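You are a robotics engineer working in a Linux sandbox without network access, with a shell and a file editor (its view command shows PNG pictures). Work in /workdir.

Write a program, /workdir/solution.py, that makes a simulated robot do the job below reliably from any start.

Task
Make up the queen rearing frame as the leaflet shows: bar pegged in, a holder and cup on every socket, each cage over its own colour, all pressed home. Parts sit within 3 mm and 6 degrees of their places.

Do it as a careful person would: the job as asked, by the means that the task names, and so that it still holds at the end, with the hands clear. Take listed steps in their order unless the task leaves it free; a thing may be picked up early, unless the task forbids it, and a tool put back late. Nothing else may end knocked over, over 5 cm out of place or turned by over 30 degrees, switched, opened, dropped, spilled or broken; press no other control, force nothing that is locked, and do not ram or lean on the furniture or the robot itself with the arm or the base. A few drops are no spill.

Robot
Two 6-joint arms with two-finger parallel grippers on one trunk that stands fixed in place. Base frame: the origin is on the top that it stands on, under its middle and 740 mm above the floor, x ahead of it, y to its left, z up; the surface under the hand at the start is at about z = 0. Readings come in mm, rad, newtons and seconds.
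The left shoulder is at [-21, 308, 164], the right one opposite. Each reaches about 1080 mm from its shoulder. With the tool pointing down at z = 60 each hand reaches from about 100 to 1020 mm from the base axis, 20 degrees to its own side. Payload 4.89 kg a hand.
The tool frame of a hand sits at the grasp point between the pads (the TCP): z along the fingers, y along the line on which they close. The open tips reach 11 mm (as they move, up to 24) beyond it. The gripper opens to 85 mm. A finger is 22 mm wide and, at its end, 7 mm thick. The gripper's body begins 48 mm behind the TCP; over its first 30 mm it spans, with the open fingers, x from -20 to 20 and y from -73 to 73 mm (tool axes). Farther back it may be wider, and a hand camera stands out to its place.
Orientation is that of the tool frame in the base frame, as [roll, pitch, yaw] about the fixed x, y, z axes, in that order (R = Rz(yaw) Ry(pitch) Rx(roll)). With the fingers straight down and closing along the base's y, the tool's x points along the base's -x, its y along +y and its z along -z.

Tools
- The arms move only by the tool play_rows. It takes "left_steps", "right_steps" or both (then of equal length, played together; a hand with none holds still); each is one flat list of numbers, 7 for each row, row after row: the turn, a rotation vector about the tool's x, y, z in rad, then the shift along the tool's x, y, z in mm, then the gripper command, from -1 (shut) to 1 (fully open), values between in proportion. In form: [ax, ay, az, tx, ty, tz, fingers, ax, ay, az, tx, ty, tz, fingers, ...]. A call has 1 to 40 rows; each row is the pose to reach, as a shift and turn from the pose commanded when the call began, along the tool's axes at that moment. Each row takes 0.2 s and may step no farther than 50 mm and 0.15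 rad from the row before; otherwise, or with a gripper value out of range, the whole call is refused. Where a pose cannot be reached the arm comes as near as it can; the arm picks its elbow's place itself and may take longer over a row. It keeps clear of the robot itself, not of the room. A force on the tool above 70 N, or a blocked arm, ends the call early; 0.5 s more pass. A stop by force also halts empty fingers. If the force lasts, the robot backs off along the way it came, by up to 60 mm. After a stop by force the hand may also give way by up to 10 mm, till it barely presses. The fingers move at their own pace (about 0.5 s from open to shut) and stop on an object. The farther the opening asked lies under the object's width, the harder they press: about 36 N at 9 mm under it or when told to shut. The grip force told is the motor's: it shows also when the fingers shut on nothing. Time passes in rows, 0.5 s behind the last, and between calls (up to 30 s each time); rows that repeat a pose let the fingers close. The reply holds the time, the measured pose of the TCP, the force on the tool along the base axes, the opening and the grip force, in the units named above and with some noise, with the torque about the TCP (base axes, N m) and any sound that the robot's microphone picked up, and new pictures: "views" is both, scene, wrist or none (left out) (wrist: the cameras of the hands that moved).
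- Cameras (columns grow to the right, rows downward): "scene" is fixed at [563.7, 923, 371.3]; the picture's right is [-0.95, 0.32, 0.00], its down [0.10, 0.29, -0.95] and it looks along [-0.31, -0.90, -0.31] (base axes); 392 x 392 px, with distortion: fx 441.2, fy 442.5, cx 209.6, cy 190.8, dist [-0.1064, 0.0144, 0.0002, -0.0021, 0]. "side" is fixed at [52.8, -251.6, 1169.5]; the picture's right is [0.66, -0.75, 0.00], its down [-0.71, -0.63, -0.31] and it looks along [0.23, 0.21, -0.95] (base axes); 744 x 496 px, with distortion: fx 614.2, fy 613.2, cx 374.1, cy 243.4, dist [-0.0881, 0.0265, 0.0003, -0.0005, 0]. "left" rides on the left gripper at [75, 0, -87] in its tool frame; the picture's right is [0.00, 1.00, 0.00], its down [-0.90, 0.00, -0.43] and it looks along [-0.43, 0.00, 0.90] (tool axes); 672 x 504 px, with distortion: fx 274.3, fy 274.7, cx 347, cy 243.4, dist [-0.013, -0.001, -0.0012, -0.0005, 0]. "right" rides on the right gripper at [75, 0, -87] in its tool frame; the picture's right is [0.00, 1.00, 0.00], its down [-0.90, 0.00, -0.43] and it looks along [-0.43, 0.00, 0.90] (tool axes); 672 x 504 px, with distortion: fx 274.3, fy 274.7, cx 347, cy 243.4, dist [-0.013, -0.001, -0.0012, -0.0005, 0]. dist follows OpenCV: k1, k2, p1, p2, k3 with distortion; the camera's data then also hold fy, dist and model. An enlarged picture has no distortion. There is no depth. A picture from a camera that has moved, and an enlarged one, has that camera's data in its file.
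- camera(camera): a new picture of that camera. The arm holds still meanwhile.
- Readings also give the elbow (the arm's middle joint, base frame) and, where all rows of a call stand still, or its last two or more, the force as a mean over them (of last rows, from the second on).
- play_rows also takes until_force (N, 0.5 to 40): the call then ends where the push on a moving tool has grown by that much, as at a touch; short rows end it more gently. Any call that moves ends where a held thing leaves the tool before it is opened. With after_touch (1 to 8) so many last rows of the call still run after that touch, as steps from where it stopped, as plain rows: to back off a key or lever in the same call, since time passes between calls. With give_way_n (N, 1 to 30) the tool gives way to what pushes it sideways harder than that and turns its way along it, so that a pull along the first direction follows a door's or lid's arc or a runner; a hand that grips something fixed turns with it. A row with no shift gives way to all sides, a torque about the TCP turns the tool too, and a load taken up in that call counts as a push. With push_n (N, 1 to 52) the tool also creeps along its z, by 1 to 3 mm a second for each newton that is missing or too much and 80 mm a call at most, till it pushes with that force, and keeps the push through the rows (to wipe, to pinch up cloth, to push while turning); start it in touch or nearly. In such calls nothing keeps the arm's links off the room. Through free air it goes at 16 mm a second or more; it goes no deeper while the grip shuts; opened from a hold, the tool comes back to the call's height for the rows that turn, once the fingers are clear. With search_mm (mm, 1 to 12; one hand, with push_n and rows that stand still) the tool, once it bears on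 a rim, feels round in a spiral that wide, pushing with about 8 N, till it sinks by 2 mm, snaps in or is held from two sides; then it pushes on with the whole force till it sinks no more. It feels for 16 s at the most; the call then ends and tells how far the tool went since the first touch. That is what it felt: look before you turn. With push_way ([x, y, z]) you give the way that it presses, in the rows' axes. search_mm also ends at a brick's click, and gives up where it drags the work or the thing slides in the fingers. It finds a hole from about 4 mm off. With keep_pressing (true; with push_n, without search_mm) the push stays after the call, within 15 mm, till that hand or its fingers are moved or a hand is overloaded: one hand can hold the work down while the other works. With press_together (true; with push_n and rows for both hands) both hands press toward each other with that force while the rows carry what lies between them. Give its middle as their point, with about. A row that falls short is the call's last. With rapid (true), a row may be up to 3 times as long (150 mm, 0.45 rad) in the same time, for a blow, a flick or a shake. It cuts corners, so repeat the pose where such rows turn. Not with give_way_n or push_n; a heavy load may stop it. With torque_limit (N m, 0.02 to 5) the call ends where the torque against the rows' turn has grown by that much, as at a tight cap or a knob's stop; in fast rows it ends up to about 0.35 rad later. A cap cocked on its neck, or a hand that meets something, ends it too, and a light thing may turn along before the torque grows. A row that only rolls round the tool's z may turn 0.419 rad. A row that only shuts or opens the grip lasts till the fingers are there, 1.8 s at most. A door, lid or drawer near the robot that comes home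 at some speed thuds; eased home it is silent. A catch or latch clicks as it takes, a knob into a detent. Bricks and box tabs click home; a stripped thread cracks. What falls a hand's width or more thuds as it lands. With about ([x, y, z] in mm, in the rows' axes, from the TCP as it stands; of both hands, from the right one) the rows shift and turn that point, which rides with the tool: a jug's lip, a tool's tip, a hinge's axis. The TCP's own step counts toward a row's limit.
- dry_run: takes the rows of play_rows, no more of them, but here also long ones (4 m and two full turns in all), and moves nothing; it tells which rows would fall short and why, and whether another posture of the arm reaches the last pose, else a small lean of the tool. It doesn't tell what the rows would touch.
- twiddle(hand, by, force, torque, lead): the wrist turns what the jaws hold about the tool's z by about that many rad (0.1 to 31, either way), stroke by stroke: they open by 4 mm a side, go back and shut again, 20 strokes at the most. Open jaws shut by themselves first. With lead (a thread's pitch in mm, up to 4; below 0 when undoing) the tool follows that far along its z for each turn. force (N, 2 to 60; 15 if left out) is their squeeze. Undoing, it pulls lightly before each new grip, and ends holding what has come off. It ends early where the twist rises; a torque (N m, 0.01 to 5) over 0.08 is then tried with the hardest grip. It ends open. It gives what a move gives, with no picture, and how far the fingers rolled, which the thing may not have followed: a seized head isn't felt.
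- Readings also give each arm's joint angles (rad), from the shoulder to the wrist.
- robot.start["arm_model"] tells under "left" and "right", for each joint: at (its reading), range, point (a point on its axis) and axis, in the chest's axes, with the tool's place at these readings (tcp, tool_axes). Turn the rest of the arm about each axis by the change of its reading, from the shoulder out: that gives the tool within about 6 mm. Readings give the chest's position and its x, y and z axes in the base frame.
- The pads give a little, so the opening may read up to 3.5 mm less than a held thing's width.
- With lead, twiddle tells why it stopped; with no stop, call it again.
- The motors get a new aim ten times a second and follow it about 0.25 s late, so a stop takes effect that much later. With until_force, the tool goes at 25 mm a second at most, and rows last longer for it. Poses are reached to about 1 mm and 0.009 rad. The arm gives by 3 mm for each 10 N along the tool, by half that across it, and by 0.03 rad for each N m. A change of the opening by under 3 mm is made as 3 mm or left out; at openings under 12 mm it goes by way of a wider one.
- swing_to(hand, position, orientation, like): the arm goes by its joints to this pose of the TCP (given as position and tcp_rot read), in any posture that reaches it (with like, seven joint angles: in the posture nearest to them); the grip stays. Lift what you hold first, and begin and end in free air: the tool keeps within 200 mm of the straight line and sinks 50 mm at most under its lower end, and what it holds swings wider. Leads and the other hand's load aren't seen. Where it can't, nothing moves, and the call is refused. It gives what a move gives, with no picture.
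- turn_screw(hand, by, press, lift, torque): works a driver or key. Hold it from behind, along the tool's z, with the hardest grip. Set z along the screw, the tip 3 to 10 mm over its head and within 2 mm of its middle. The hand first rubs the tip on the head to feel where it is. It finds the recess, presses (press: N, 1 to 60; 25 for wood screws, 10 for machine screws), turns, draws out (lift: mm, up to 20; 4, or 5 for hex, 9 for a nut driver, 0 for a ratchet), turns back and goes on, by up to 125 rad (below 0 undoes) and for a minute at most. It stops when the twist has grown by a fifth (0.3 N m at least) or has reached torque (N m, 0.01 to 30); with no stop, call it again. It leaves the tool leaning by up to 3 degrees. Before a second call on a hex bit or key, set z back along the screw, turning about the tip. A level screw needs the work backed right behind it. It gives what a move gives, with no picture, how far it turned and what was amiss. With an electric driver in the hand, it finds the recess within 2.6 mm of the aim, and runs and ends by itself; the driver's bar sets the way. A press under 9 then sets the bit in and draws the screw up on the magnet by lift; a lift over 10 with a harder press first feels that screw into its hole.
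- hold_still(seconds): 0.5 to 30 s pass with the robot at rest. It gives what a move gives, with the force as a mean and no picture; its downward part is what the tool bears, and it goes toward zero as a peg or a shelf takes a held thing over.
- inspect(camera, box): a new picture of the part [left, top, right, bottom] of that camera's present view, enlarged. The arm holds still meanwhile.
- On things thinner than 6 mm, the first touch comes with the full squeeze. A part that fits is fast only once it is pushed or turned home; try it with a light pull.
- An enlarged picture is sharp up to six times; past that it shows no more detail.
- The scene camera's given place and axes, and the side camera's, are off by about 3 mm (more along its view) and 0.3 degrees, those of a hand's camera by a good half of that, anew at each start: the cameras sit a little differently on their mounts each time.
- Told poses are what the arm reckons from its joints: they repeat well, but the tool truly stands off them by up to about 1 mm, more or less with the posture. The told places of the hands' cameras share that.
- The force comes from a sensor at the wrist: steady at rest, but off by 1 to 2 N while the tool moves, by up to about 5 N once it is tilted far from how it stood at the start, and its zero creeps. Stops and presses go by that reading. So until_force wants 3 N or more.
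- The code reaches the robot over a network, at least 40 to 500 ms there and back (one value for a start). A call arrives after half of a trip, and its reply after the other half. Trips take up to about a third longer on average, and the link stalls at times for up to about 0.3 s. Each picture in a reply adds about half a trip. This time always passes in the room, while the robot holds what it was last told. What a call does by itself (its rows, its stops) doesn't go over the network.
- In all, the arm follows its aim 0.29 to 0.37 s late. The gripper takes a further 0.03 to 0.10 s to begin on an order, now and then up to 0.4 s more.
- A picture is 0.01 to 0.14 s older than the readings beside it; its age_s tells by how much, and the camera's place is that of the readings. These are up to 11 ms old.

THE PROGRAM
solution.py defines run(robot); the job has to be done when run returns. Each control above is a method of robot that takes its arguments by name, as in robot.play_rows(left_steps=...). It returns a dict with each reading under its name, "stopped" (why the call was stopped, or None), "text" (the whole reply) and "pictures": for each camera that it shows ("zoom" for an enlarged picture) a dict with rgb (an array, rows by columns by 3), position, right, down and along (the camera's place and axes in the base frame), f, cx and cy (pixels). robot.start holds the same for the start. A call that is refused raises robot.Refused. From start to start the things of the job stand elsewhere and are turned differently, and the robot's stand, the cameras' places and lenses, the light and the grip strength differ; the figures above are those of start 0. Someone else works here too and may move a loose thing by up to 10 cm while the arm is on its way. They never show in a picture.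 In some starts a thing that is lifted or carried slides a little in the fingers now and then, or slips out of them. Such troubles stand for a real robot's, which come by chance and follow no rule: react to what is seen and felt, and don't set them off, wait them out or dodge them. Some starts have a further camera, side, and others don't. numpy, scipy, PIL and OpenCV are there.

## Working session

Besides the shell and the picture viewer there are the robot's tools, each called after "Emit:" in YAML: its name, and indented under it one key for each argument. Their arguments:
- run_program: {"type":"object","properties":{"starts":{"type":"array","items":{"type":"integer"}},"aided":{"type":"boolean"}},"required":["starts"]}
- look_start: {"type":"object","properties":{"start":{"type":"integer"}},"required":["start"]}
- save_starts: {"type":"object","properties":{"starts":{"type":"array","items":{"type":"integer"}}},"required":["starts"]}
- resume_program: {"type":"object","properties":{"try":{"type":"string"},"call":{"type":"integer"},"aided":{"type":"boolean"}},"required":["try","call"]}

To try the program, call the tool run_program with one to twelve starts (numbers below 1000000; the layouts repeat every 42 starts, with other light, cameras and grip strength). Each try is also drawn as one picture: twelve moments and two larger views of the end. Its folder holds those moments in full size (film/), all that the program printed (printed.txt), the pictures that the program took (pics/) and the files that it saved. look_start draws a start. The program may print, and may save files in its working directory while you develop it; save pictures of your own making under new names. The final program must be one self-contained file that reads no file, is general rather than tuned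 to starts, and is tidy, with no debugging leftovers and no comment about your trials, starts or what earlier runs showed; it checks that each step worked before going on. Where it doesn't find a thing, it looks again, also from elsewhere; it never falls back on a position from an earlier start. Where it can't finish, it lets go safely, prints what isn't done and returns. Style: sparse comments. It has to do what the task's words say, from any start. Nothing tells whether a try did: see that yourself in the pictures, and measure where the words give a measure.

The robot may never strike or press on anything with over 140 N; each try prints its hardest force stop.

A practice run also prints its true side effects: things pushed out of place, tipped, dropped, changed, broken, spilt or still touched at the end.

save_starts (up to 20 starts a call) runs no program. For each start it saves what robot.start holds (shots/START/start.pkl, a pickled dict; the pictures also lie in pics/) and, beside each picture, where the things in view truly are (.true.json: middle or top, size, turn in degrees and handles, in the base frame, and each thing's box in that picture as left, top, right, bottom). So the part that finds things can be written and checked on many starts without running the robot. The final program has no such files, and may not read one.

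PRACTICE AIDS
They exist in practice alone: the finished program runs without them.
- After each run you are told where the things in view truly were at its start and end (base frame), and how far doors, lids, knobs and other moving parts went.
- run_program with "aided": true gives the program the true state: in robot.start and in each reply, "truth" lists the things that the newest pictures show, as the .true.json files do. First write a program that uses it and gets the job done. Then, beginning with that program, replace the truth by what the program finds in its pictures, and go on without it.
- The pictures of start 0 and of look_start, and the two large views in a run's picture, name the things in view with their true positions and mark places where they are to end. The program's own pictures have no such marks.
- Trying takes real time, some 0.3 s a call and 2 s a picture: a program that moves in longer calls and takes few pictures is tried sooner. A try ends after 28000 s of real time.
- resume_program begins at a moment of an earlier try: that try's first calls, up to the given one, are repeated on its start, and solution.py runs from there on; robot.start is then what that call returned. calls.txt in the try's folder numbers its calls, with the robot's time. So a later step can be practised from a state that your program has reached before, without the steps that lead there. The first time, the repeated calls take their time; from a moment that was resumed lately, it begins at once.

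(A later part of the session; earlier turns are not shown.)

Emit:
run_program:
  starts: [29,30,32,34,35,36,37,38,39,41]
  aided: true

```text
start 29: the program ran to its end; ended at 2491 s after 1307 calls; force stops 0; side effects: none; picture: runs/041_start29/film.png
truly, at the start (base frame, mm): rearing frame middle [320.0, -120.0, 41.0], turned -90.0 degrees; cell bar middle [441.0, 292.0, 19.0], turned 62.0 degrees; locking peg middle [258.0, 103.0, 17.0], turned 39.0 degrees; locking peg middle [421.0, 120.0, 15.0], turned 116.0 degrees; cell cup middle [252.0, -359.0, 17.0], turned -67.0 degrees; cell cup middle [325.0, -451.0, 17.0], turned -14.0 degrees; cell cup middle [288.0, -356.0, 17.0], turned 90.0 degrees; cell cup middle [417.0, -441.0, 17.0], turned 57.0 degrees; cell cup middle [297.0, -417.0, 17.0], turned -39.0 degrees; cup holder middle [65.0, 275.0, 8.0], turned -32.0 degrees; queen cage middle [277.0, -554.0, 20.0], turned 3.0 degrees; queen cage middle [460.0, -368.0, 20.0], turned 176.0 degrees; cup holder middle [188.0, 6.0, 8.0], turned 149.0 degrees; queen cage middle [422.0, -151.0, 12.0], turned 89.0 degrees; cup holder middle [194.0, 178.0, 16.0], turned 180.0 degrees; queen cage middle [275.0, -501.0, 20.0], turned -13.0 degrees
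truly, at the end (base frame, mm): rearing frame middle [323.0, -121.0, 41.0], turned -91.0 degrees; cell bar middle [323.0, -122.0, 61.0], turned -91.0 degrees; locking peg middle [318.0, 1.0, 66.0], turned -91.0 degrees; locking peg middle [312.0, -243.0, 66.0], turned -92.0 degrees; cell cup middle [321.0, -166.0, 88.0], turned -59.0 degrees; cell cup middle [323.0, -78.0, 88.0], turned 131.0 degrees; cell cup middle [324.0, -34.0, 88.0], turned 101.0 degrees; cell cup middle [322.0, -122.0, 88.0], turned 57.0 degrees; cup holder middle [324.0, -34.0, 76.0], turned 118.0 degrees; queen cage middle [325.0, -34.0, 99.0], turned -165.0 degrees; cup holder middle [324.0, -78.0, 76.0], turned -11.0 degrees; queen cage middle [324.0, -78.0, 99.0], turned 0.0 degrees; cup holder middle [322.0, -166.0, 76.0], turned -62.0 degrees; queen cage middle [323.0, -122.0, 99.0], turned 1.0 degrees; cup holder middle [321.0, -210.0, 76.0], turned 69.0 degrees; queen cage middle [322.0, -166.0, 99.0], turned -172.0 degrees
the bar: the bar is not in the fingers; looking again
the holder on yellow: the left hand met something; looking again
the cage on red: the red cage is not in the fingers; looking again
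the peg at the blue end: there is no room to take the peg; looking again
the peg at the blue end: there is no room to take the peg; looking again
the peg at the blue end: there is no room to take the peg; looking again
the peg at the blue end: there is no room to take the peg; looking again
the peg at the blue end: there is no room to take the peg; looking again
the peg at the blue end: there is no room to take the peg; looking again
the peg at the blue end: there is no room to take the peg; looking again
the peg at the blue end: there is no room to take the peg; looking again
the peg at the blue end: there is no room to take the peg; looking again
Not done: the peg at the blue end

start 30: the program ran to its end; ended at 2584 s after 1245 calls; force stops 0; side effects: none; picture: runs/041_start30/film.png
truly, at the start (base frame, mm): rearing frame middle [318.0, 129.0, 41.0], turned 139.0 degrees; cell bar middle [465.0, 435.0, 19.0], turned -90.0 degrees; locking peg middle [389.0, 418.0, 15.0], turned 51.0 degrees; locking peg middle [402.0, 524.0, 15.0], turned -6.0 degrees; cell cup middle [522.0, -287.0, 17.0], turned 150.0 degrees; cup holder middle [300.0, 465.0, 16.0], turned 160.0 degrees; queen cage middle [476.0, -314.0, 20.0], turned -14.0 degrees; queen cage middle [382.0, -160.0, 20.0], turned 107.0 degrees; cup holder middle [275.0, 416.0, 16.0], turned 116.0 degrees; queen cage middle [403.0, -50.0, 20.0], turned -19.0 degrees; queen cage middle [471.0, -161.0, 20.0], turned -105.0 degrees; queen cage middle [500.0, -117.0, 20.0], turned 132.0 degrees
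truly, at the end (base frame, mm): rearing frame middle [316.0, 130.0, 41.0], turned 139.0 degrees; cell bar middle [315.0, 130.0, 61.0], turned 139.0 degrees; locking peg middle [412.0, 56.0, 66.0], turned 139.0 degrees; locking peg middle [228.0, 216.0, 66.0], turned 139.0 degrees; cell cup middle [382.0, 72.0, 88.0], turned 48.0 degrees; cell cup middle [249.0, 188.0, 88.0], turned 48.0 degrees; cup holder middle [249.0, 188.0, 76.0], turned 29.0 degrees; queen cage middle [382.0, 73.0, 99.0], turned -55.0 degrees; cup holder middle [282.0, 159.0, 76.0], turned 80.0 degrees; queen cage middle [349.0, 101.0, 99.0], turned -14.0 degrees; cup holder middle [315.0, 130.0, 76.0], turned -19.0 degrees; queen cage middle [315.0, 130.0, 99.0], turned -88.0 degrees; cup holder middle [349.0, 101.0, 76.0], turned -79.0 degrees; queen cage middle [282.0, 159.0, 99.0], turned -6.0 degrees; cup holder middle [382.0, 73.0, 76.0], turned 70.0 degrees; queen cage middle [249.0, 188.0, 99.0], turned -6.0 degrees
the cage on yellow: the yellow cage is not in the fingers; looking again
the cage on white: the white cage is not where it was; looking again
The frame is made up.

start 32: the program ran to its end; ended at 2119 s after 1134 calls; force stops 0; side effects: none; picture: runs/041_start32/film.png
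truly, at the start (base frame, mm): rearing frame middle [348.0, 155.0, 41.0], turned 161.0 degrees; cell bar middle [506.0, 385.0, 19.0], turned 10.0 degrees; locking peg middle [532.0, 520.0, 7.0], turned 5.0 degrees; locking peg middle [544.0, 452.0, 10.0], turned -81.0 degrees; cell cup middle [316.0, -36.0, 17.0], turned -37.0 degrees; cell cup middle [414.0, -310.0, 17.0], turned -91.0 degrees; cell cup middle [332.0, -293.0, 17.0], turned -151.0 degrees; cell cup middle [302.0, -167.0, 17.0], turned -54.0 degrees; cell cup middle [373.0, -291.0, 17.0], turned 42.0 degrees; cup holder middle [250.0, 524.0, 16.0], turned 39.0 degrees; queen cage middle [381.0, -127.0, 20.0], turned -118.0 degrees; cup holder middle [176.0, 484.0, 8.0], turned 76.0 degrees; queen cage middle [464.0, -215.0, 20.0], turned -105.0 degrees; cup holder middle [201.0, 457.0, 8.0], turned -16.0 degrees; queen cage middle [496.0, -24.0, 17.0], turned 30.0 degrees; cup holder middle [246.0, 327.0, 16.0], turned -30.0 degrees
truly, at the end (base frame, mm): rearing frame middle [346.0, 156.0, 41.0], turned 161.0 degrees; cell bar middle [346.0, 156.0, 61.0], turned 161.0 degrees; locking peg middle [532.0, 520.0, 7.0], turned 5.0 degrees; locking peg middle [465.0, 123.0, 66.0], turned 160.0 degrees; cell cup middle [262.0, 184.0, 88.0], turned -106.0 degrees; cell cup middle [429.0, 127.0, 88.0], turned 124.0 degrees; cell cup middle [387.0, 142.0, 88.0], turned -119.0 degrees; cell cup middle [305.0, 170.0, 88.0], turned -4.0 degrees; cell cup middle [346.0, 156.0, 88.0], turned -59.0 degrees; cup holder middle [262.0, 184.0, 76.0], turned -12.0 degrees; queen cage middle [429.0, 127.0, 99.0], turned -17.0 degrees; cup holder middle [429.0, 127.0, 76.0], turned 90.0 degrees; queen cage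 middle [387.0, 142.0, 99.0], turned -28.0 degrees; cup holder middle [304.0, 170.0, 76.0], turned -150.0 degrees; queen cage middle [346.0, 156.0, 99.0], turned -101.0 degrees; cup holder middle [387.0, 142.0, 76.0], turned 107.0 degrees
the peg at the blue end: the peg lies where the fingers cannot take it; looking again
the peg at the blue end: the peg lies where the fingers cannot take it; looking again
the peg at the blue end: the peg lies where the fingers cannot take it; looking again
the peg at the blue end: the peg lies where the fingers cannot take it; looking again
the peg at the blue end: the peg lies where the fingers cannot take it; looking again
the peg at the blue end: the peg lies where the fingers cannot take it; looking again
the peg at the blue end: the peg lies where the fingers cannot take it; looking again
the peg at the blue end: the peg lies where the fingers cannot take it; looking again
the peg at the blue end: the peg lies where the fingers cannot take it; looking again
the cup on white: the cup is not where it was; looking again
the cage on yellow: the yellow cage is not where it was; looking again
Not done: the peg at the blue end

start 34: the program ran to its end; ended at 2585 s after 1302 calls; force stops 0; side effects: none; picture: runs/041_start34/film.png
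truly, at the start (base frame, mm): rearing frame middle [370.0, 130.0, 41.0], turned -90.0 degrees; cell bar middle [521.0, 489.0, 19.0], turned 56.0 degrees; locking peg middle [325.0, 534.0, 15.0], turned 154.0 degrees; locking peg middle [354.0, 333.0, 15.0], turned -178.0 degrees; cell cup middle [338.0, -124.0, 17.0], turned 59.0 degrees; cell cup middle [553.0, -263.0, 6.0], turned 89.0 degrees; cell cup middle [368.0, -189.0, 17.0], turned -79.0 degrees; cell cup middle [395.0, -113.0, 17.0], turned -52.0 degrees; cell cup middle [307.0, -82.0, 17.0], turned 128.0 degrees; cup holder middle [238.0, 486.0, 16.0], turned 94.0 degrees; queen cage middle [486.0, -281.0, 20.0], turned -159.0 degrees; cup holder middle [213.0, 571.0, 8.0], turned -149.0 degrees; queen cage middle [518.0, -191.0, 20.0], turned 20.0 degrees; cup holder middle [243.0, 355.0, 16.0], turned -14.0 degrees; queen cage middle [485.0, 115.0, 12.0], turned -32.0 degrees; cup holder middle [209.0, 273.0, 8.0], turned 71.0 degrees
truly, at the end (base frame, mm): rearing frame middle [371.0, 129.0, 41.0], turned -90.0 degrees; cell bar middle [371.0, 129.0, 61.0], turned -90.0 degrees; locking peg middle [364.0, 8.0, 66.0], turned -90.0 degrees; locking peg middle [364.0, 252.0, 66.0], turned -90.0 degrees; cell cup middle [371.0, 129.0, 88.0], turned -84.0 degrees; cell cup middle [371.0, 217.0, 88.0], turned 71.0 degrees; cell cup middle [371.0, 173.0, 88.0], turned 171.0 degrees; cell cup middle [372.0, 85.0, 88.0], turned -178.0 degrees; cell cup middle [371.0, 42.0, 88.0], turned 163.0 degrees; cup holder middle [371.0, 173.0, 76.0], turned 102.0 degrees; queen cage middle [371.0, 217.0, 99.0], turned -5.0 degrees; cup holder middle [371.0, 217.0, 76.0], turned -169.0 degrees; queen cage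 middle [371.0, 173.0, 99.0], turned -44.0 degrees; cup holder middle [371.0, 85.0, 76.0], turned 16.0 degrees; queen cage middle [371.0, 129.0, 99.0], turned 62.0 degrees; cup holder middle [372.0, 41.0, 76.0], turned 31.0 degrees
the cup on white: the right hand met something; looking again
the cage on green: the green cage is not where it was; looking again
The frame is made up.

start 35: the program ran to its end; ended at 2731 s after 1331 calls; force stops 0; side effects: none; picture: runs/041_start35/film.png
truly, at the start (base frame, mm): rearing frame middle [308.0, 143.0, 41.0], turned 161.0 degrees; cell bar middle [513.0, 500.0, 19.0], turned -97.0 degrees; locking peg middle [367.0, 357.0, 15.0], turned -70.0 degrees; locking peg middle [337.0, 416.0, 15.0], turned 139.0 degrees; cell cup middle [510.0, -93.0, 17.0], turned -9.0 degrees; cell cup middle [472.0, -175.0, 17.0], turned -52.0 degrees; cell cup middle [349.0, -146.0, 17.0], turned -53.0 degrees; cell cup middle [373.0, -222.0, 17.0], turned 41.0 degrees; cell cup middle [520.0, -261.0, 17.0], turned -63.0 degrees; cup holder middle [244.0, 521.0, 16.0], turned -57.0 degrees; queen cage middle [305.0, -205.0, 20.0], turned -84.0 degrees; cup holder middle [219.0, 567.0, 11.0], turned -174.0 degrees; queen cage middle [411.0, -389.0, 12.0], turned -46.0 degrees; cup holder middle [125.0, 287.0, 8.0], turned -28.0 degrees; queen cage middle [405.0, 33.0, 12.0], turned -105.0 degrees; cup holder middle [283.0, 268.0, 8.0], turned 73.0 degrees
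truly, at the end (base frame, mm): rearing frame middle [306.0, 141.0, 41.0], turned 160.0 degrees; cell bar middle [306.0, 142.0, 61.0], turned 160.0 degrees; locking peg middle [423.0, 107.0, 66.0], turned 160.0 degrees; locking peg middle [195.0, 190.0, 66.0], turned 159.0 degrees; cell cup middle [388.0, 112.0, 88.0], turned -107.0 degrees; cell cup middle [264.0, 158.0, 88.0], turned 29.0 degrees; cell cup middle [223.0, 173.0, 88.0], turned -35.0 degrees; cell cup middle [305.0, 142.0, 88.0], turned -125.0 degrees; cell cup middle [347.0, 127.0, 88.0], turned -177.0 degrees; cup holder middle [223.0, 172.0, 76.0], turned 25.0 degrees; queen cage middle [388.0, 112.0, 99.0], turned -47.0 degrees; cup holder middle [388.0, 112.0, 76.0], turned 52.0 degrees; queen cage middle [347.0, 127.0, 99.0], turned -117.0 degrees; cup holder middle [347.0, 127.0, 76.0], turned 115.0 degrees; queen cage middle [306.0, 142.0, 99.0], turned 110.0 degrees; cup holder middle [264.0, 157.0, 76.0], turned 74.0 degrees
the cup on green: the cup is not where it was; looking again
the cage on blue: the right arm did not arrive: it fell short; looking again
the peg at the blue end: there is no room to take the peg; looking again
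the peg at the blue end: there is no room to take the peg; looking again
Not done: the peg at the blue end

start 36: the program ran to its end; ended at 2374 s after 1236 calls; force stops 0; side effects: none; picture: runs/041_start36/film.png
truly, at the start (base frame, mm): rearing frame middle [310.0, 39.0, 41.0], turned 26.0 degrees; cell bar middle [316.0, 372.0, 19.0], turned 90.0 degrees; locking peg middle [523.0, 331.0, 15.0], turned -51.0 degrees; locking peg middle [436.0, 243.0, 15.0], turned 136.0 degrees; cell cup middle [475.0, -202.0, 17.0], turned -74.0 degrees; cell cup middle [463.0, -245.0, 17.0], turned -73.0 degrees; cell cup middle [355.0, -274.0, 17.0], turned -120.0 degrees; cell cup middle [665.0, -230.0, 9.0], turned 170.0 degrees; cell cup middle [388.0, -222.0, 17.0], turned -71.0 degrees; cup holder middle [240.0, 435.0, 16.0], turned -82.0 degrees; queen cage middle [454.0, -377.0, 20.0], turned 151.0 degrees; cup holder middle [168.0, 361.0, 8.0], turned 45.0 degrees; queen cage middle [338.0, -348.0, 20.0], turned 96.0 degrees; queen cage middle [475.0, -166.0, 20.0], turned -144.0 degrees; cup holder middle [287.0, 203.0, 16.0], turned 101.0 degrees; queen cage middle [307.0, -476.0, 12.0], turned 61.0 degrees
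truly, at the end (base frame, mm): rearing frame middle [310.0, 43.0, 41.0], turned 26.0 degrees; cell bar middle [310.0, 42.0, 61.0], turned 26.0 degrees; locking peg middle [423.0, 90.0, 66.0], turned 26.0 degrees; locking peg middle [204.0, -18.0, 66.0], turned 26.0 degrees; cell cup middle [349.0, 62.0, 88.0], turned -13.0 degrees; cell cup middle [270.0, 23.0, 88.0], turned 16.0 degrees; cell cup middle [310.0, 43.0, 88.0], turned -74.0 degrees; cell cup middle [231.0, 3.0, 88.0], turned -118.0 degrees; cell cup middle [388.0, 80.0, 88.0], turned -10.0 degrees; cup holder middle [231.0, 3.0, 76.0], turned 15.0 degrees; queen cage middle [231.0, 3.0, 99.0], turned -151.0 degrees; cup holder middle [271.0, 23.0, 76.0], turned 88.0 degrees; queen cage middle [271.0, 23.0, 99.0], turned -107.0 degrees; queen cage middle [310.0, 42.0, 99.0], turned -120.0 degrees; cup holder middle [389.0, 81.0, 76.0], turned 173.0 degrees; queen cage middle [350.0, 62.0, 99.0], turned -88.0 degrees
The frame is made up.

start 37: the program ran to its end; ended at 464 s after 225 calls; force stops 0; side effects: none; picture: runs/041_start37/film.png
truly, at the start (base frame, mm): rearing frame middle [412.0, 138.0, 41.0], turned -91.0 degrees; cell bar middle [392.0, 587.0, 11.0], turned -1.0 degrees; locking peg middle [523.0, 488.0, 15.0], turned -44.0 degrees; locking peg middle [413.0, 429.0, 15.0], turned 146.0 degrees; cell cup middle [378.0, -269.0, 17.0], turned 97.0 degrees; cell cup middle [304.0, -148.0, 17.0], turned -117.0 degrees; cell cup middle [339.0, -105.0, 17.0], turned -45.0 degrees; cell cup middle [484.0, -295.0, 17.0], turned -131.0 degrees; cell cup middle [240.0, -354.0, 6.0], turned 24.0 degrees; cup holder middle [208.0, 529.0, 8.0], turned -32.0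 degrees; queen cage middle [482.0, -238.0, 20.0], turned 154.0 degrees; cup holder middle [192.0, 482.0, 8.0], turned 40.0 degrees; queen cage middle [498.0, -180.0, 20.0], turned 153.0 degrees; cup holder middle [135.0, 293.0, 8.0], turned 26.0 degrees; queen cage middle [371.0, -55.0, 20.0], turned 68.0 degrees; cup holder middle [253.0, 325.0, 16.0], turned 91.0 degrees
truly, at the end (base frame, mm): rearing frame middle [412.0, 138.0, 41.0], turned -91.0 degrees; cell bar middle [392.0, 587.0, 11.0], turned -1.0 degrees; locking peg middle [523.0, 488.0, 15.0], turned -44.0 degrees; locking peg middle [413.0, 429.0, 15.0], turned 146.0 degrees; cell cup middle [378.0, -269.0, 17.0], turned 97.0 degrees; cell cup middle [304.0, -148.0, 17.0], turned -117.0 degrees; cell cup middle [339.0, -105.0, 17.0], turned -45.0 degrees; cell cup middle [484.0, -295.0, 17.0], turned -131.0 degrees; cell cup middle [240.0, -354.0, 6.0], turned 24.0 degrees; cup holder middle [208.0, 529.0, 8.0], turned -32.0 degrees; queen cage middle [482.0, -238.0, 20.0], turned 154.0 degrees; cup holder middle [192.0, 482.0, 8.0], turned 40.0 degrees; queen cage middle [498.0, -180.0, 20.0], turned 153.0 degrees; cup holder middle [135.0, 293.0, 8.0], turned 26.0 degrees; queen cage middle [371.0, -55.0, 20.0], turned 68.0 degrees; cup holder middle [253.0, 325.0, 16.0], turned 91.0 degrees
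the bar: the bar lies where the fingers cannot take it; looking again
the bar: the bar lies where the fingers cannot take it; looking again
the bar: the bar lies where the fingers cannot take it; looking again
the bar: the bar lies where the fingers cannot take it; looking again
the bar: the bar lies where the fingers cannot take it; looking again
the bar: the bar lies where the fingers cannot take it; looking again
the bar: the bar lies where the fingers cannot take it; looking again
the bar: the bar lies where the fingers cannot take it; looking again
the bar: the bar lies where the fingers cannot take it; looking again
Not done: the bar, the peg at the white end, the peg at the blue end, the holder on blue, the holder on green, the holder on red, the holder on yellow, the holder on white, the cup on blue, the cup on green, the cup on red, the cup on yellow, the cup on white, the cage on blue, the cage on green, the cage on red, the cage on yellow, the cage on white

start 38: the program ran to its end; ended at 2163 s after 1189 calls; force stops 0; side effects: none; picture: runs/041_start38/film.png
truly, at the start (base frame, mm): rearing frame middle [355.0, 167.0, 41.0], turned 9.0 degrees; cell bar middle [518.0, 490.0, 19.0], turned -116.0 degrees; locking peg middle [407.0, 551.0, 15.0], turned 118.0 degrees; locking peg middle [407.0, 371.0, 15.0], turned 153.0 degrees; cell cup middle [278.0, -346.0, 6.0], turned 156.0 degrees; cell cup middle [524.0, -302.0, 17.0], turned 116.0 degrees; cell cup middle [480.0, -260.0, 17.0], turned -158.0 degrees; cell cup middle [301.0, -259.0, 17.0], turned -60.0 degrees; cell cup middle [491.0, -116.0, 17.0], turned -32.0 degrees; cup holder middle [248.0, 498.0, 16.0], turned -105.0 degrees; queen cage middle [366.0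, -232.0, 20.0], turned -53.0 degrees; cup holder middle [173.0, 487.0, 8.0], turned 75.0 degrees; queen cage middle [509.0, -179.0, 19.0], turned 96.0 degrees; cup holder middle [226.0, 355.0, 10.0], turned -175.0 degrees; queen cage middle [463.0, -8.0, 16.0], turned 147.0 degrees; cup holder middle [256.0, 274.0, 8.0], turned 172.0 degrees
truly, at the end (base frame, mm): rearing frame middle [356.0, 171.0, 41.0], turned 8.0 degrees; cell bar middle [356.0, 170.0, 61.0], turned 8.0 degrees; locking peg middle [478.0, 180.0, 66.0], turned 8.0 degrees; locking peg middle [236.0, 147.0, 66.0], turned 8.0 degrees; cell cup middle [268.0, 158.0, 88.0], turned 109.0 degrees; cell cup middle [312.0, 165.0, 88.0], turned -146.0 degrees; cell cup middle [355.0, 171.0, 88.0], turned 109.0 degrees; cell cup middle [399.0, 176.0, 88.0], turned -11.0 degrees; cell cup middle [443.0, 182.0, 88.0], turned -29.0 degrees; cup holder middle [399.0, 176.0, 76.0], turned 68.0 degrees; queen cage middle [268.0, 158.0, 99.0], turned -64.0 degrees; cup holder middle [268.0, 158.0, 76.0], turned 93.0 degrees; queen cage middle [312.0, 164.0, 99.0], turned 102.0 degrees; cup holder middle [443.0, 182.0, 76.0], turned -115.0 degrees; queen cage middle [356.0, 170.0, 99.0], turned -110.0 degrees; cup holder middle [356.0, 170.0, 76.0], turned 83.0 degrees
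The frame is made up.

start 39: the program ran to its end; ended at 2378 s after 1315 calls; force stops 0; side effects: none; picture: runs/041_start39/film.png
truly, at the start (base frame, mm): rearing frame middle [363.0, 171.0, 41.0], turned -178.0 degrees; cell bar middle [520.0, 511.0, 19.0], turned -112.0 degrees; locking peg middle [407.0, 448.0, 15.0], turned -69.0 degrees; locking peg middle [343.0, 306.0, 15.0], turned -153.0 degrees; cell cup middle [501.0, -227.0, 17.0], turned -177.0 degrees; cell cup middle [304.0, -147.0, 17.0], turned 121.0 degrees; cell cup middle [369.0, -107.0, 17.0], turned -152.0 degrees; cell cup middle [496.0, -190.0, 17.0], turned -174.0 degrees; cell cup middle [495.0, -260.0, 17.0], turned -165.0 degrees; cup holder middle [157.0, 499.0, 8.0], turned -76.0 degrees; queen cage middle [568.0, -373.0, 12.0], turned -39.0 degrees; cup holder middle [249.0, 522.0, 16.0], turned 44.0 degrees; queen cage middle [340.0, -67.0, 20.0], turned -160.0 degrees; cup holder middle [272.0, 299.0, 16.0], turned 80.0 degrees; queen cage middle [480.0, 41.0, 12.0], turned 20.0 degrees; cup holder middle [167.0, 320.0, 8.0], turned -30.0 degrees
truly, at the end (base frame, mm): rearing frame middle [361.0, 168.0, 41.0], turned -177.0 degrees; cell bar middle [361.0, 168.0, 61.0], turned -177.0 degrees; locking peg middle [240.0, 170.0, 66.0], turned -178.0 degrees; locking peg middle [483.0, 181.0, 66.0], turned -177.0 degrees; cell cup middle [405.0, 170.0, 88.0], turned -178.0 degrees; cell cup middle [317.0, 165.0, 88.0], turned 91.0 degrees; cell cup middle [273.0, 163.0, 88.0], turned -147.0 degrees; cell cup middle [361.0, 168.0, 88.0], turned 64.0 degrees; cell cup middle [448.0, 172.0, 88.0], turned -179.0 degrees; cup holder middle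 [317.0, 165.0, 76.0], turned 93.0 degrees; queen cage middle [449.0, 172.0, 99.0], turned -75.0 degrees; cup holder middle [449.0, 172.0, 76.0], turned 110.0 degrees; queen cage middle [405.0, 170.0, 99.0], turned -13.0 degrees; cup holder middle [361.0, 168.0, 76.0], turned 125.0 degrees; queen cage middle [361.0, 168.0, 99.0], turned 43.0 degrees; cup holder middle [405.0, 170.0, 76.0], turned 82.0 degrees
the cage on white: the white cage is not in the fingers; looking again
The frame is made up.

start 41: the program ran to its end; ended at 2469 s after 1237 calls; force stops 0; side effects: none; picture: runs/041_start41/film.png
truly, at the start (base frame, mm): rearing frame middle [310.0, 166.0, 41.0], turned 18.0 degrees; cell bar middle [479.0, 465.0, 19.0], turned 79.0 degrees; locking peg middle [349.0, 470.0, 15.0], turned -12.0 degrees; locking peg middle [382.0, 366.0, 15.0], turned -77.0 degrees; cell cup middle [362.0, -191.0, 17.0], turned -108.0 degrees; cell cup middle [489.0, -92.0, 17.0], turned 145.0 degrees; cell cup middle [374.0, -101.0, 17.0], turned -149.0 degrees; cell cup middle [386.0, -250.0, 17.0], turned 110.0 degrees; cell cup middle [348.0, -165.0, 17.0], turned -102.0 degrees; cup holder middle [191.0, 501.0, 8.0], turned 87.0 degrees; queen cage middle [479.0, -295.0, 20.0], turned 152.0 degrees; cup holder middle [265.0, 567.0, 16.0], turned 110.0 degrees; queen cage middle [346.0, -309.0, 19.0], turned -66.0 degrees; cup holder middle [183.0, 291.0, 8.0], turned 4.0 degrees; queen cage middle [487.0, 113.0, 12.0], turned -10.0 degrees; cup holder middle [196.0, 349.0, 8.0], turned -16.0 degrees
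truly, at the end (base frame, mm): rearing frame middle [311.0, 169.0, 41.0], turned 18.0 degrees; cell bar middle [311.0, 168.0, 61.0], turned 18.0 degrees; locking peg middle [430.0, 200.0, 66.0], turned 18.0 degrees; locking peg middle [198.0, 124.0, 66.0], turned 18.0 degrees; cell cup middle [269.0, 154.0, 88.0], turned -61.0 degrees; cell cup middle [352.0, 181.0, 88.0], turned 143.0 degrees; cell cup middle [394.0, 195.0, 88.0], turned 55.0 degrees; cell cup middle [227.0, 141.0, 88.0], turned 136.0 degrees; cell cup middle [311.0, 169.0, 88.0], turned -144.0 degrees; cup holder middle [227.0, 141.0, 76.0], turned 89.0 degrees; queen cage middle [227.0, 141.0, 99.0], turned -91.0 degrees; cup holder middle [395.0, 196.0, 76.0], turned -4.0 degrees; queen cage middle [269.0, 155.0, 99.0], turned -75.0 degrees; cup holder middle [269.0, 155.0, 76.0], turned 100.0 degrees; queen cage middle [311.0, 168.0, 99.0], turned -86.0 degrees; cup holder middle [311.0, 168.0, 76.0], turned -108.0 degrees
The frame is made up.
```

```bash
cd /workdir && wc -l src/*.py && cat build.sh && ls runs | tail -20
```

```text
    94 src/10_geometry.py
   236 src/20_shapes.py
   144 src/30_vision.py
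   108 src/35_chart.py
   156 src/40_kinematics.py
   262 src/45_scene.py
    87 src/47_closeup.py
   260 src/50_hand.py
   228 src/55_plan.py
   222 src/60_sight.py
   398 src/70_job.py
  2195 total
#!/bin/bash
# build.sh dev|final
cd /workdir
python3 - "$@" <<'PY'
import glob,re,sys
s="\n\n\n".join(open(f).read().strip("\n") for f in sorted(glob.glob('src/*.py')))+"\n"
if sys.argv[1]=='dev': s+=open('dev/log.py').read()+"".join(open(f).read() for f in sys.argv[2:])
else:
    s="".join(l for l in s.splitlines(True) if not re.match(r'\s*(log|keep)\(',l))
open('solution.py','w').write(s); compile(s,'solution.py','exec')
PY
032_start4
032_start7
033_start21
034_start21
035_start21
036_start21
037_start21
038_start21
039_start7
040_start7
041_start29
041_start30
041_start32
041_start34
041_start35
041_start36
041_start37
041_start38
041_start39
041_start41
```

```bash
cd /workdir && cat src/55_plan.py
```

```text
# Where the pads may take each kind: the stretch along its axis, the best point and length of contact, and its width.
GRIPS = {"bar": (-70, 70, 0, 20, 20.0), "peg": (41, 59, 52, 12, 14.0), "holder": (6.8, 19.8, 14, 9, 16.0),
         "cup": (7, 17, 12.5, 7, 11.6), "cage": (0, 66, 48, 18, 23.5)}
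PITCHES = np.radians([0, 15, 30, 38, 45, 52, 60, 75, 90, 105, 120, 135, 150, 165, 180])
ALL_ROUND = np.linspace(-np.pi, np.pi, 24, endpoint=False)
LEEWAY = 3.5  # how far each finger opens to let go


class Grasp:
    """A tool pose at a part, the part's pose in the tool, its width there and how far the fingers open beforehand."""

    def __init__(self, T, part_pose, width, opening, cost, short, cramped):
        self.T, self.hold, self.width, self.opening = T, inverse(T) @ part_pose, width, opening
        self.cost, self.short, self.up = cost, short, -T[:3, 2] if cramped else upward(T)


def upward(T):
    """The steepest way up that keeps a part between the fingers."""
    return unit(Z - T[:3, 1] * T[2, 1])


def spins(kind):
    return {"bar": [0], "peg": ALL_ROUND[::6]}.get(kind, ALL_ROUND)


def grip_axes(part, for_moving):
    """Poses whose z is a line that the pads can take, with the fingers closing along y: (pose, grip, cost)."""
    T, grip = part.T, GRIPS[part.kind]
    if part.kind == "bar":
        return [(T @ pose((0, 0, 6), axes_along(X, -Y)), grip, 0)]
    if part.kind == "peg":
        grips = [(grip, 0)] + [((8, 38, 30, 14, 6.0), 3)] * for_moving
        return [(T @ pose(axes=turn(spin * Z)), grip, cost) for spin in spins("peg") for grip, cost in grips]
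    A = pose(T[:3, 3], axes_along(T[:3, 2], np.cross(T[:3, 2], Z)))
    if abs(T[2, 2]) > 0.8:
        return [(A @ pose(axes=turn(spin * Z)), grip, 0) for spin in ALL_ROUND]
    ways = [(A @ pose(axes=turn(roll * Z)), grip, 6 * abs(roll)) for roll in (0, -0.17, 0.17, -0.35, 0.35)]
    if for_moving:
        reach = RADIUS[part.kind] * 0.45
        ways.append((A @ pose((0, 0, LENGTH[part.kind] / 2), axes_along(-Y, Z)), (-reach, reach, 0, 2 * reach, LENGTH[part.kind]), 1.5))
    return ways


@functools.lru_cache(None)
def tip_places(grip, pitch):
    """Places of the fingertips at which the pads hold the line well, and the cost of each."""
    low, high, best, enough, _ = grip
    ahead, across = vec(-np.sin(pitch), 0, -np.cos(pitch)), vec(np.cos(pitch), 0, -np.sin(pitch))
    along = np.arange(max(low - 8, best - 50), min(high + 12, best + 50), max(1.5, (high - low) / 16))
    tips = np.array([(x, 0, z) for x in np.arange(-10, 9, 1.0) for z in along])
    line = np.arange(low + 0.25, high, 0.5)
    offsets = line[:, None] * Z - tips[:, None]
    depth, aside = -offsets @ ahead, np.abs(offsets @ across)
    held = (depth > 0.7) & (depth < 28) & (aside < 10.3)
    count = held.sum(1).clip(1)
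    contact, middle, aside = count / 2, (held * line).sum(1) / count, (held * aside).sum(1) / count
    cost = 10 * (1 - contact / enough).clip(0) + 3 * np.abs(middle - best) / (high - low) * (1 + 3 * (low < -50)) + 0.05 * aside
    cost += 0.5 * (5 - (held * depth).max(1)).clip(0) + 0.05 * ((held * depth).max(1) - 14).clip(0)
    keep = contact >= 0.55 * enough
    return tips[keep], cost[keep]


def tightness(room):
    return np.where(room < 0.7, np.inf, 2.5 * (2.2 - room).clip(0))


def finger_sweep(width, opening):
    return np.vstack([finger_balls(opening), finger_balls(width)[finger_balls(width)[:, 2] > tip_reach(width) - 8]])


class Planner:
    """Finds ways to take a part and to bring it to its seat, or else to a free place on the table."""

    def __init__(self, scene, part, allowance=0.0):
        self.scene, self.part, self.obstacles = scene, part, scene.obstacles(without=[part])
        self.assembly, self.picks, self.allowance = scene.assembly(), {}, allowance

    def finger_cost(self, T, width, opening, shifts=np.zeros((1, 3))):
        balls = placed(T, finger_sweep(width, opening))
        tips = balls[finger_sweep(width, opening)[:, 2] > tip_reach(width) - 8][::3]
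        cost = tightness(self.obstacles.rooms(tips, shifts, 2.5) + self.allowance)
        free = np.isfinite(cost)
        if free.any():
            cost[free] = tightness(self.obstacles.rooms(balls, shifts[free], 2.5) + self.allowance)
        return cost

    def seat_cost(self, seat, hold, width, shifts):
        """What the fingers' room at the seat costs for each shift of the hold, and how far short of home they must stop."""
        home, out = self.scene.frame @ seat.T, self.scene.frame[:3, :3] @ seat.out
        costs, shorts = [], []
        for spin, short in itertools.product(ALL_ROUND[::6] if seat.kind != "bar" else [0], (0, 2.0) if seat.kind in ("holder", "cup") else [0]):
            P = shifted(home @ pose(axes=turn(spin * Z)), short * out)
            if (P @ hold)[2, 2] < -0.3:
                costs.append(self.finger_cost(P @ hold, width, width + 2 * LEEWAY, shifts @ P[:3, :3].T) + short)
                shorts.append(short)
        return (np.min(costs, 0), np.take(shorts, np.argmin(costs, 0))) if costs else (np.full(len(shifts), np.inf),) * 2

    def grasps(self, seat=None):
        """The grasps for which the fingers have room, best first. With a seat, they must have room there too."""
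        found, at_seat = [], {}
        cramped = min(norm(self.part.middle[:2] - foot) for foot in self.scene.feet) < 165
        for (A, grip, extra), pitch in itertools.product(grip_axes(self.part, seat is None), PITCHES):
            width = grip[-1]
            T = A @ pose(axes=axes_along((-np.sin(pitch), 0, -np.cos(pitch)) * np.ones(3), Y)) @ pose(-tip_reach(width) * Z)
            tips, costs = tip_places(grip, pitch)
            tilt, shifts, shorts = between(T[:3, 2], -Z), tips @ A[:3, :3].T, np.zeros(len(tips))
            if tilt > 1.1 or not len(tips):
                continue
            spun = A if between(A[:3, 2], self.part.T[:3, 2]) < 0.1 else self.part.T
            if seat:
                if pitch not in at_seat:
                    at_seat[pitch] = self.seat_cost(seat, inverse(spun) @ T, width, shifts @ spun[:3, :3])
                costs, shorts = costs + at_seat[pitch][0], at_seat[pitch][1]
            if self.part.kind == "peg" and width < GRIPS["peg"][-1]:
                head = Obstacles([block(self.part.T, *self.part.shape.boxes[0])])
                costs = costs + tightness(head.rooms(placed(T, finger_balls(width)), shifts, 2.5))
            usable = np.flatnonzero(np.isfinite(costs))
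            for margin, toll in ((4.5, 0), (3.0, 0.8), (1.8, 2.5)) if len(usable) else ():
                total = costs[usable] + self.finger_cost(T, width, width + 2 * margin, shifts[usable])
                i = usable[total.argmin()]
                if np.isfinite(total.min()):
                    cost = total.min() + toll + extra + 1.2 * tilt ** 2
                    found += [Grasp(shifted(T, shifts[i]) @ side, spun, width, width + 2 * margin, cost, shorts[i], cramped)
                              for side in (np.eye(4), FLIP)]
                    if total.min() < costs.min() + 0.8:
                        break
        return sorted(found, key=lambda grasp: grasp.cost)

    def arm_cost(self, hand, poses):
        """What it costs a hand to reach these poses, one after the other."""
        qs = [hand.posture(T) for T in poses]
        if any(q is None for q in qs) or np.ptp(qs, axis=0).max() > 1.5:
            return np.inf
        room = min(hand.arm_room(q, T, self.obstacles) for q, T in zip(qs, poses))
        return np.inf if room < 2 else 0.25 * max(12 - room, 0) + 0.5 * max(abs(qs[0][5]) - 2.4, 0) + 2 * max(abs(qs[0][4] - np.pi / 2) - 0.7, 0)

    def pick_cost(self, hand, grasp):
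        if (hand, grasp) not in self.picks:
            cost = self.arm_cost(hand, [grasp.T, shifted(grasp.T, 75 * grasp.up)])
            self.picks[hand, grasp] = cost + norm(grasp.T[:2, 3] - hand.foot) / 600
        return self.picks[hand, grasp]

    def placing(self, hand, hold, width, goal, out=Z, depth=0.0, floor=-np.inf):
        """The best tool pose that brings the held part to a goal, spun about its axis as need be, and its cost.

        Where the fingers would touch the floor first, the part is let go a little higher.
        """
        best, back, fingers = (np.inf, None), inverse(self.scene.frame), finger_sweep(width, width + 2 * LEEWAY)
        tools = [goal @ pose(axes=turn(spin * Z)) @ inverse(hold) for spin in spins(self.part.kind)]
        for T in sorted(tools, key=lambda T: T[2, 2]):
            drop = max(floor + 1.5 - (placed(T, fingers) @ (0, 0, 1, -1)).min(), 0)
            cost, T = 1.2 * between(T[:3, 2], -Z) ** 2 + 0.5 * drop, shifted(T, drop * Z)
            q = hand.posture(T) if T[2, 2] < -0.3 and drop < 9 and cost < best[0] else None
            if q is None:
                continue
            entry = shifted(T, (depth + 5) * out)
            cost += 0.1 * norm(q - hand.home) + self.finger_cost(T, width, width + 2 * LEEWAY, np.outer((0, depth / 2, depth), out)).max()
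            cost += 2 * self.assembly.hides(carry(back, [goal[:3, 3] + (depth + 1) * out]), carry(back @ entry, hand.camera[:3, 3]))[0]
            if cost < best[0]:
                best = min(best, (cost + self.arm_cost(hand, [T, entry, shifted(entry, 45 * Z)]), T), key=lambda option: option[0])
        return best

    def seating(self, hand, hold, grasp, seat):
        out = self.scene.frame[:3, :3] @ seat.out
        return self.placing(hand, hold, grasp.width, shifted(self.scene.frame @ seat.T, grasp.short * out), out, seat.depth - grasp.short)

    def pressing(self, hand, top):
        """A tool pose with the shut fingertips on this point."""
        tools = [pose(top + tip_reach(0) * Z, turn(yaw * Z) @ DOWN) for yaw in ALL_ROUND]
        tools = [(T, norm(q - hand.q)) for T in tools if (q := hand.posture(T)) is not None]
        for T, _ in sorted(tools, key=lambda tool: tool[1]):
            if self.obstacles.room(placed(T, finger_balls(0))) > 2 and self.arm_cost(hand, [T, shifted(T, 40 * Z)]) < 1:
                return T
        return None

    def cheapest(self, hands, grasps, delivery):
        """The least cost of picking and delivering, with the hand and the grasp for that."""
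        least, best, known = np.inf, (None, None), {}
        for grasp, hand in itertools.product(grasps, hands):
            if grasp.cost + 1.2 > least:
                break
            cost, key = grasp.cost + self.pick_cost(hand, grasp), (hand, *np.round(grasp.hold[:3, 2:], 1).flat)
            if cost < least:
                if key not in known:
                    known[key] = delivery(hand, grasp)[0]
                if cost + known[key] < least:
                    least, best = cost + known[key], (hand, grasp)
        return least, *best

    def direct(self, hands, seat):
        """The cost, hand and grasp of bringing the part straight to its seat."""
        return self.cheapest(hands, self.grasps(seat), lambda hand, grasp: self.seating(hand, grasp.hold, grasp, seat))

    def free_spots(self):
        """A few level places with room round them, best first."""
        scene, found = self.scene, []
        spots = [carry(scene.bench, (x, y, 0)) for x in range(-180, 121, 20) for y in range(-460, 461, 20)]
        spots = [p * (1, 1, 0) + scene.level(p) * Z for p in spots if all(scene.level(p + 35 * d) == scene.level(p) for d in (X, -X, Y, -Y))]
        spots.sort(key=lambda p: 0.3 * norm(p - self.part.middle) + abs(min(norm(p[:2] - foot) for foot in scene.feet) - 440) + 2 * max(250 - p[0], 0))
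        for radius, p in itertools.product((110, 60), spots):
            if all(norm(p - other) > 90 for other in found) and self.obstacles.room(np.array([[*p + (radius + 1) * Z, radius]])) > 0.9:
                found.append(p)
        return found[:4]

    def resting_goals(self, spot):
        """Poses to leave the part in at a spot: upright if it is a cup, on its side, or else just as it is."""
        kind, now = self.part.kind, self.part.T[:3, :3]
        homeward = bearing(min((foot - spot[:2] for foot in self.scene.feet), key=norm))
        turns = np.array([0, 1, -1, 4, 3, -3, 2, -2]) * np.pi / 4
        axes = [np.eye(3)] * (kind == "cup") + [axes_along(heading(homeward + by), heading(homeward + by + np.pi / 2)) for by in turns]
        axes += [turn(by * Z) @ now for by in turns[:3]]
        return [shifted(laid(kind, R), spot) for R in axes]

    def staging(self, hands, seat):
        """The cost, hand and grasp of moving the part to where it is easier to take, and the tool's pose there."""
        grasps, before, best = self.grasps(), self.part.T, (np.inf, None, None, None)
        for spot in self.free_spots() if grasps and self.part.kind != "bar" else ():
            for goal in self.resting_goals(spot):
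                laying = lambda hand, grasp: self.placing(hand, grasp.hold, grasp.width, goal, floor=spot[2])
                cost, hand, grasp = self.cheapest(hands, grasps, laying)
                if cost + 3 < best[0]:
                    self.part.T = goal
                    onward = min(Planner(self.scene, self.part).direct(hands, seat)[0], 30)
                    self.part.T = before
                    best = min(best, (cost + onward, hand, grasp, laying(hand, grasp)[1]), key=lambda plan: plan[0])
                    if onward < 7:
                        return best
        return best
```

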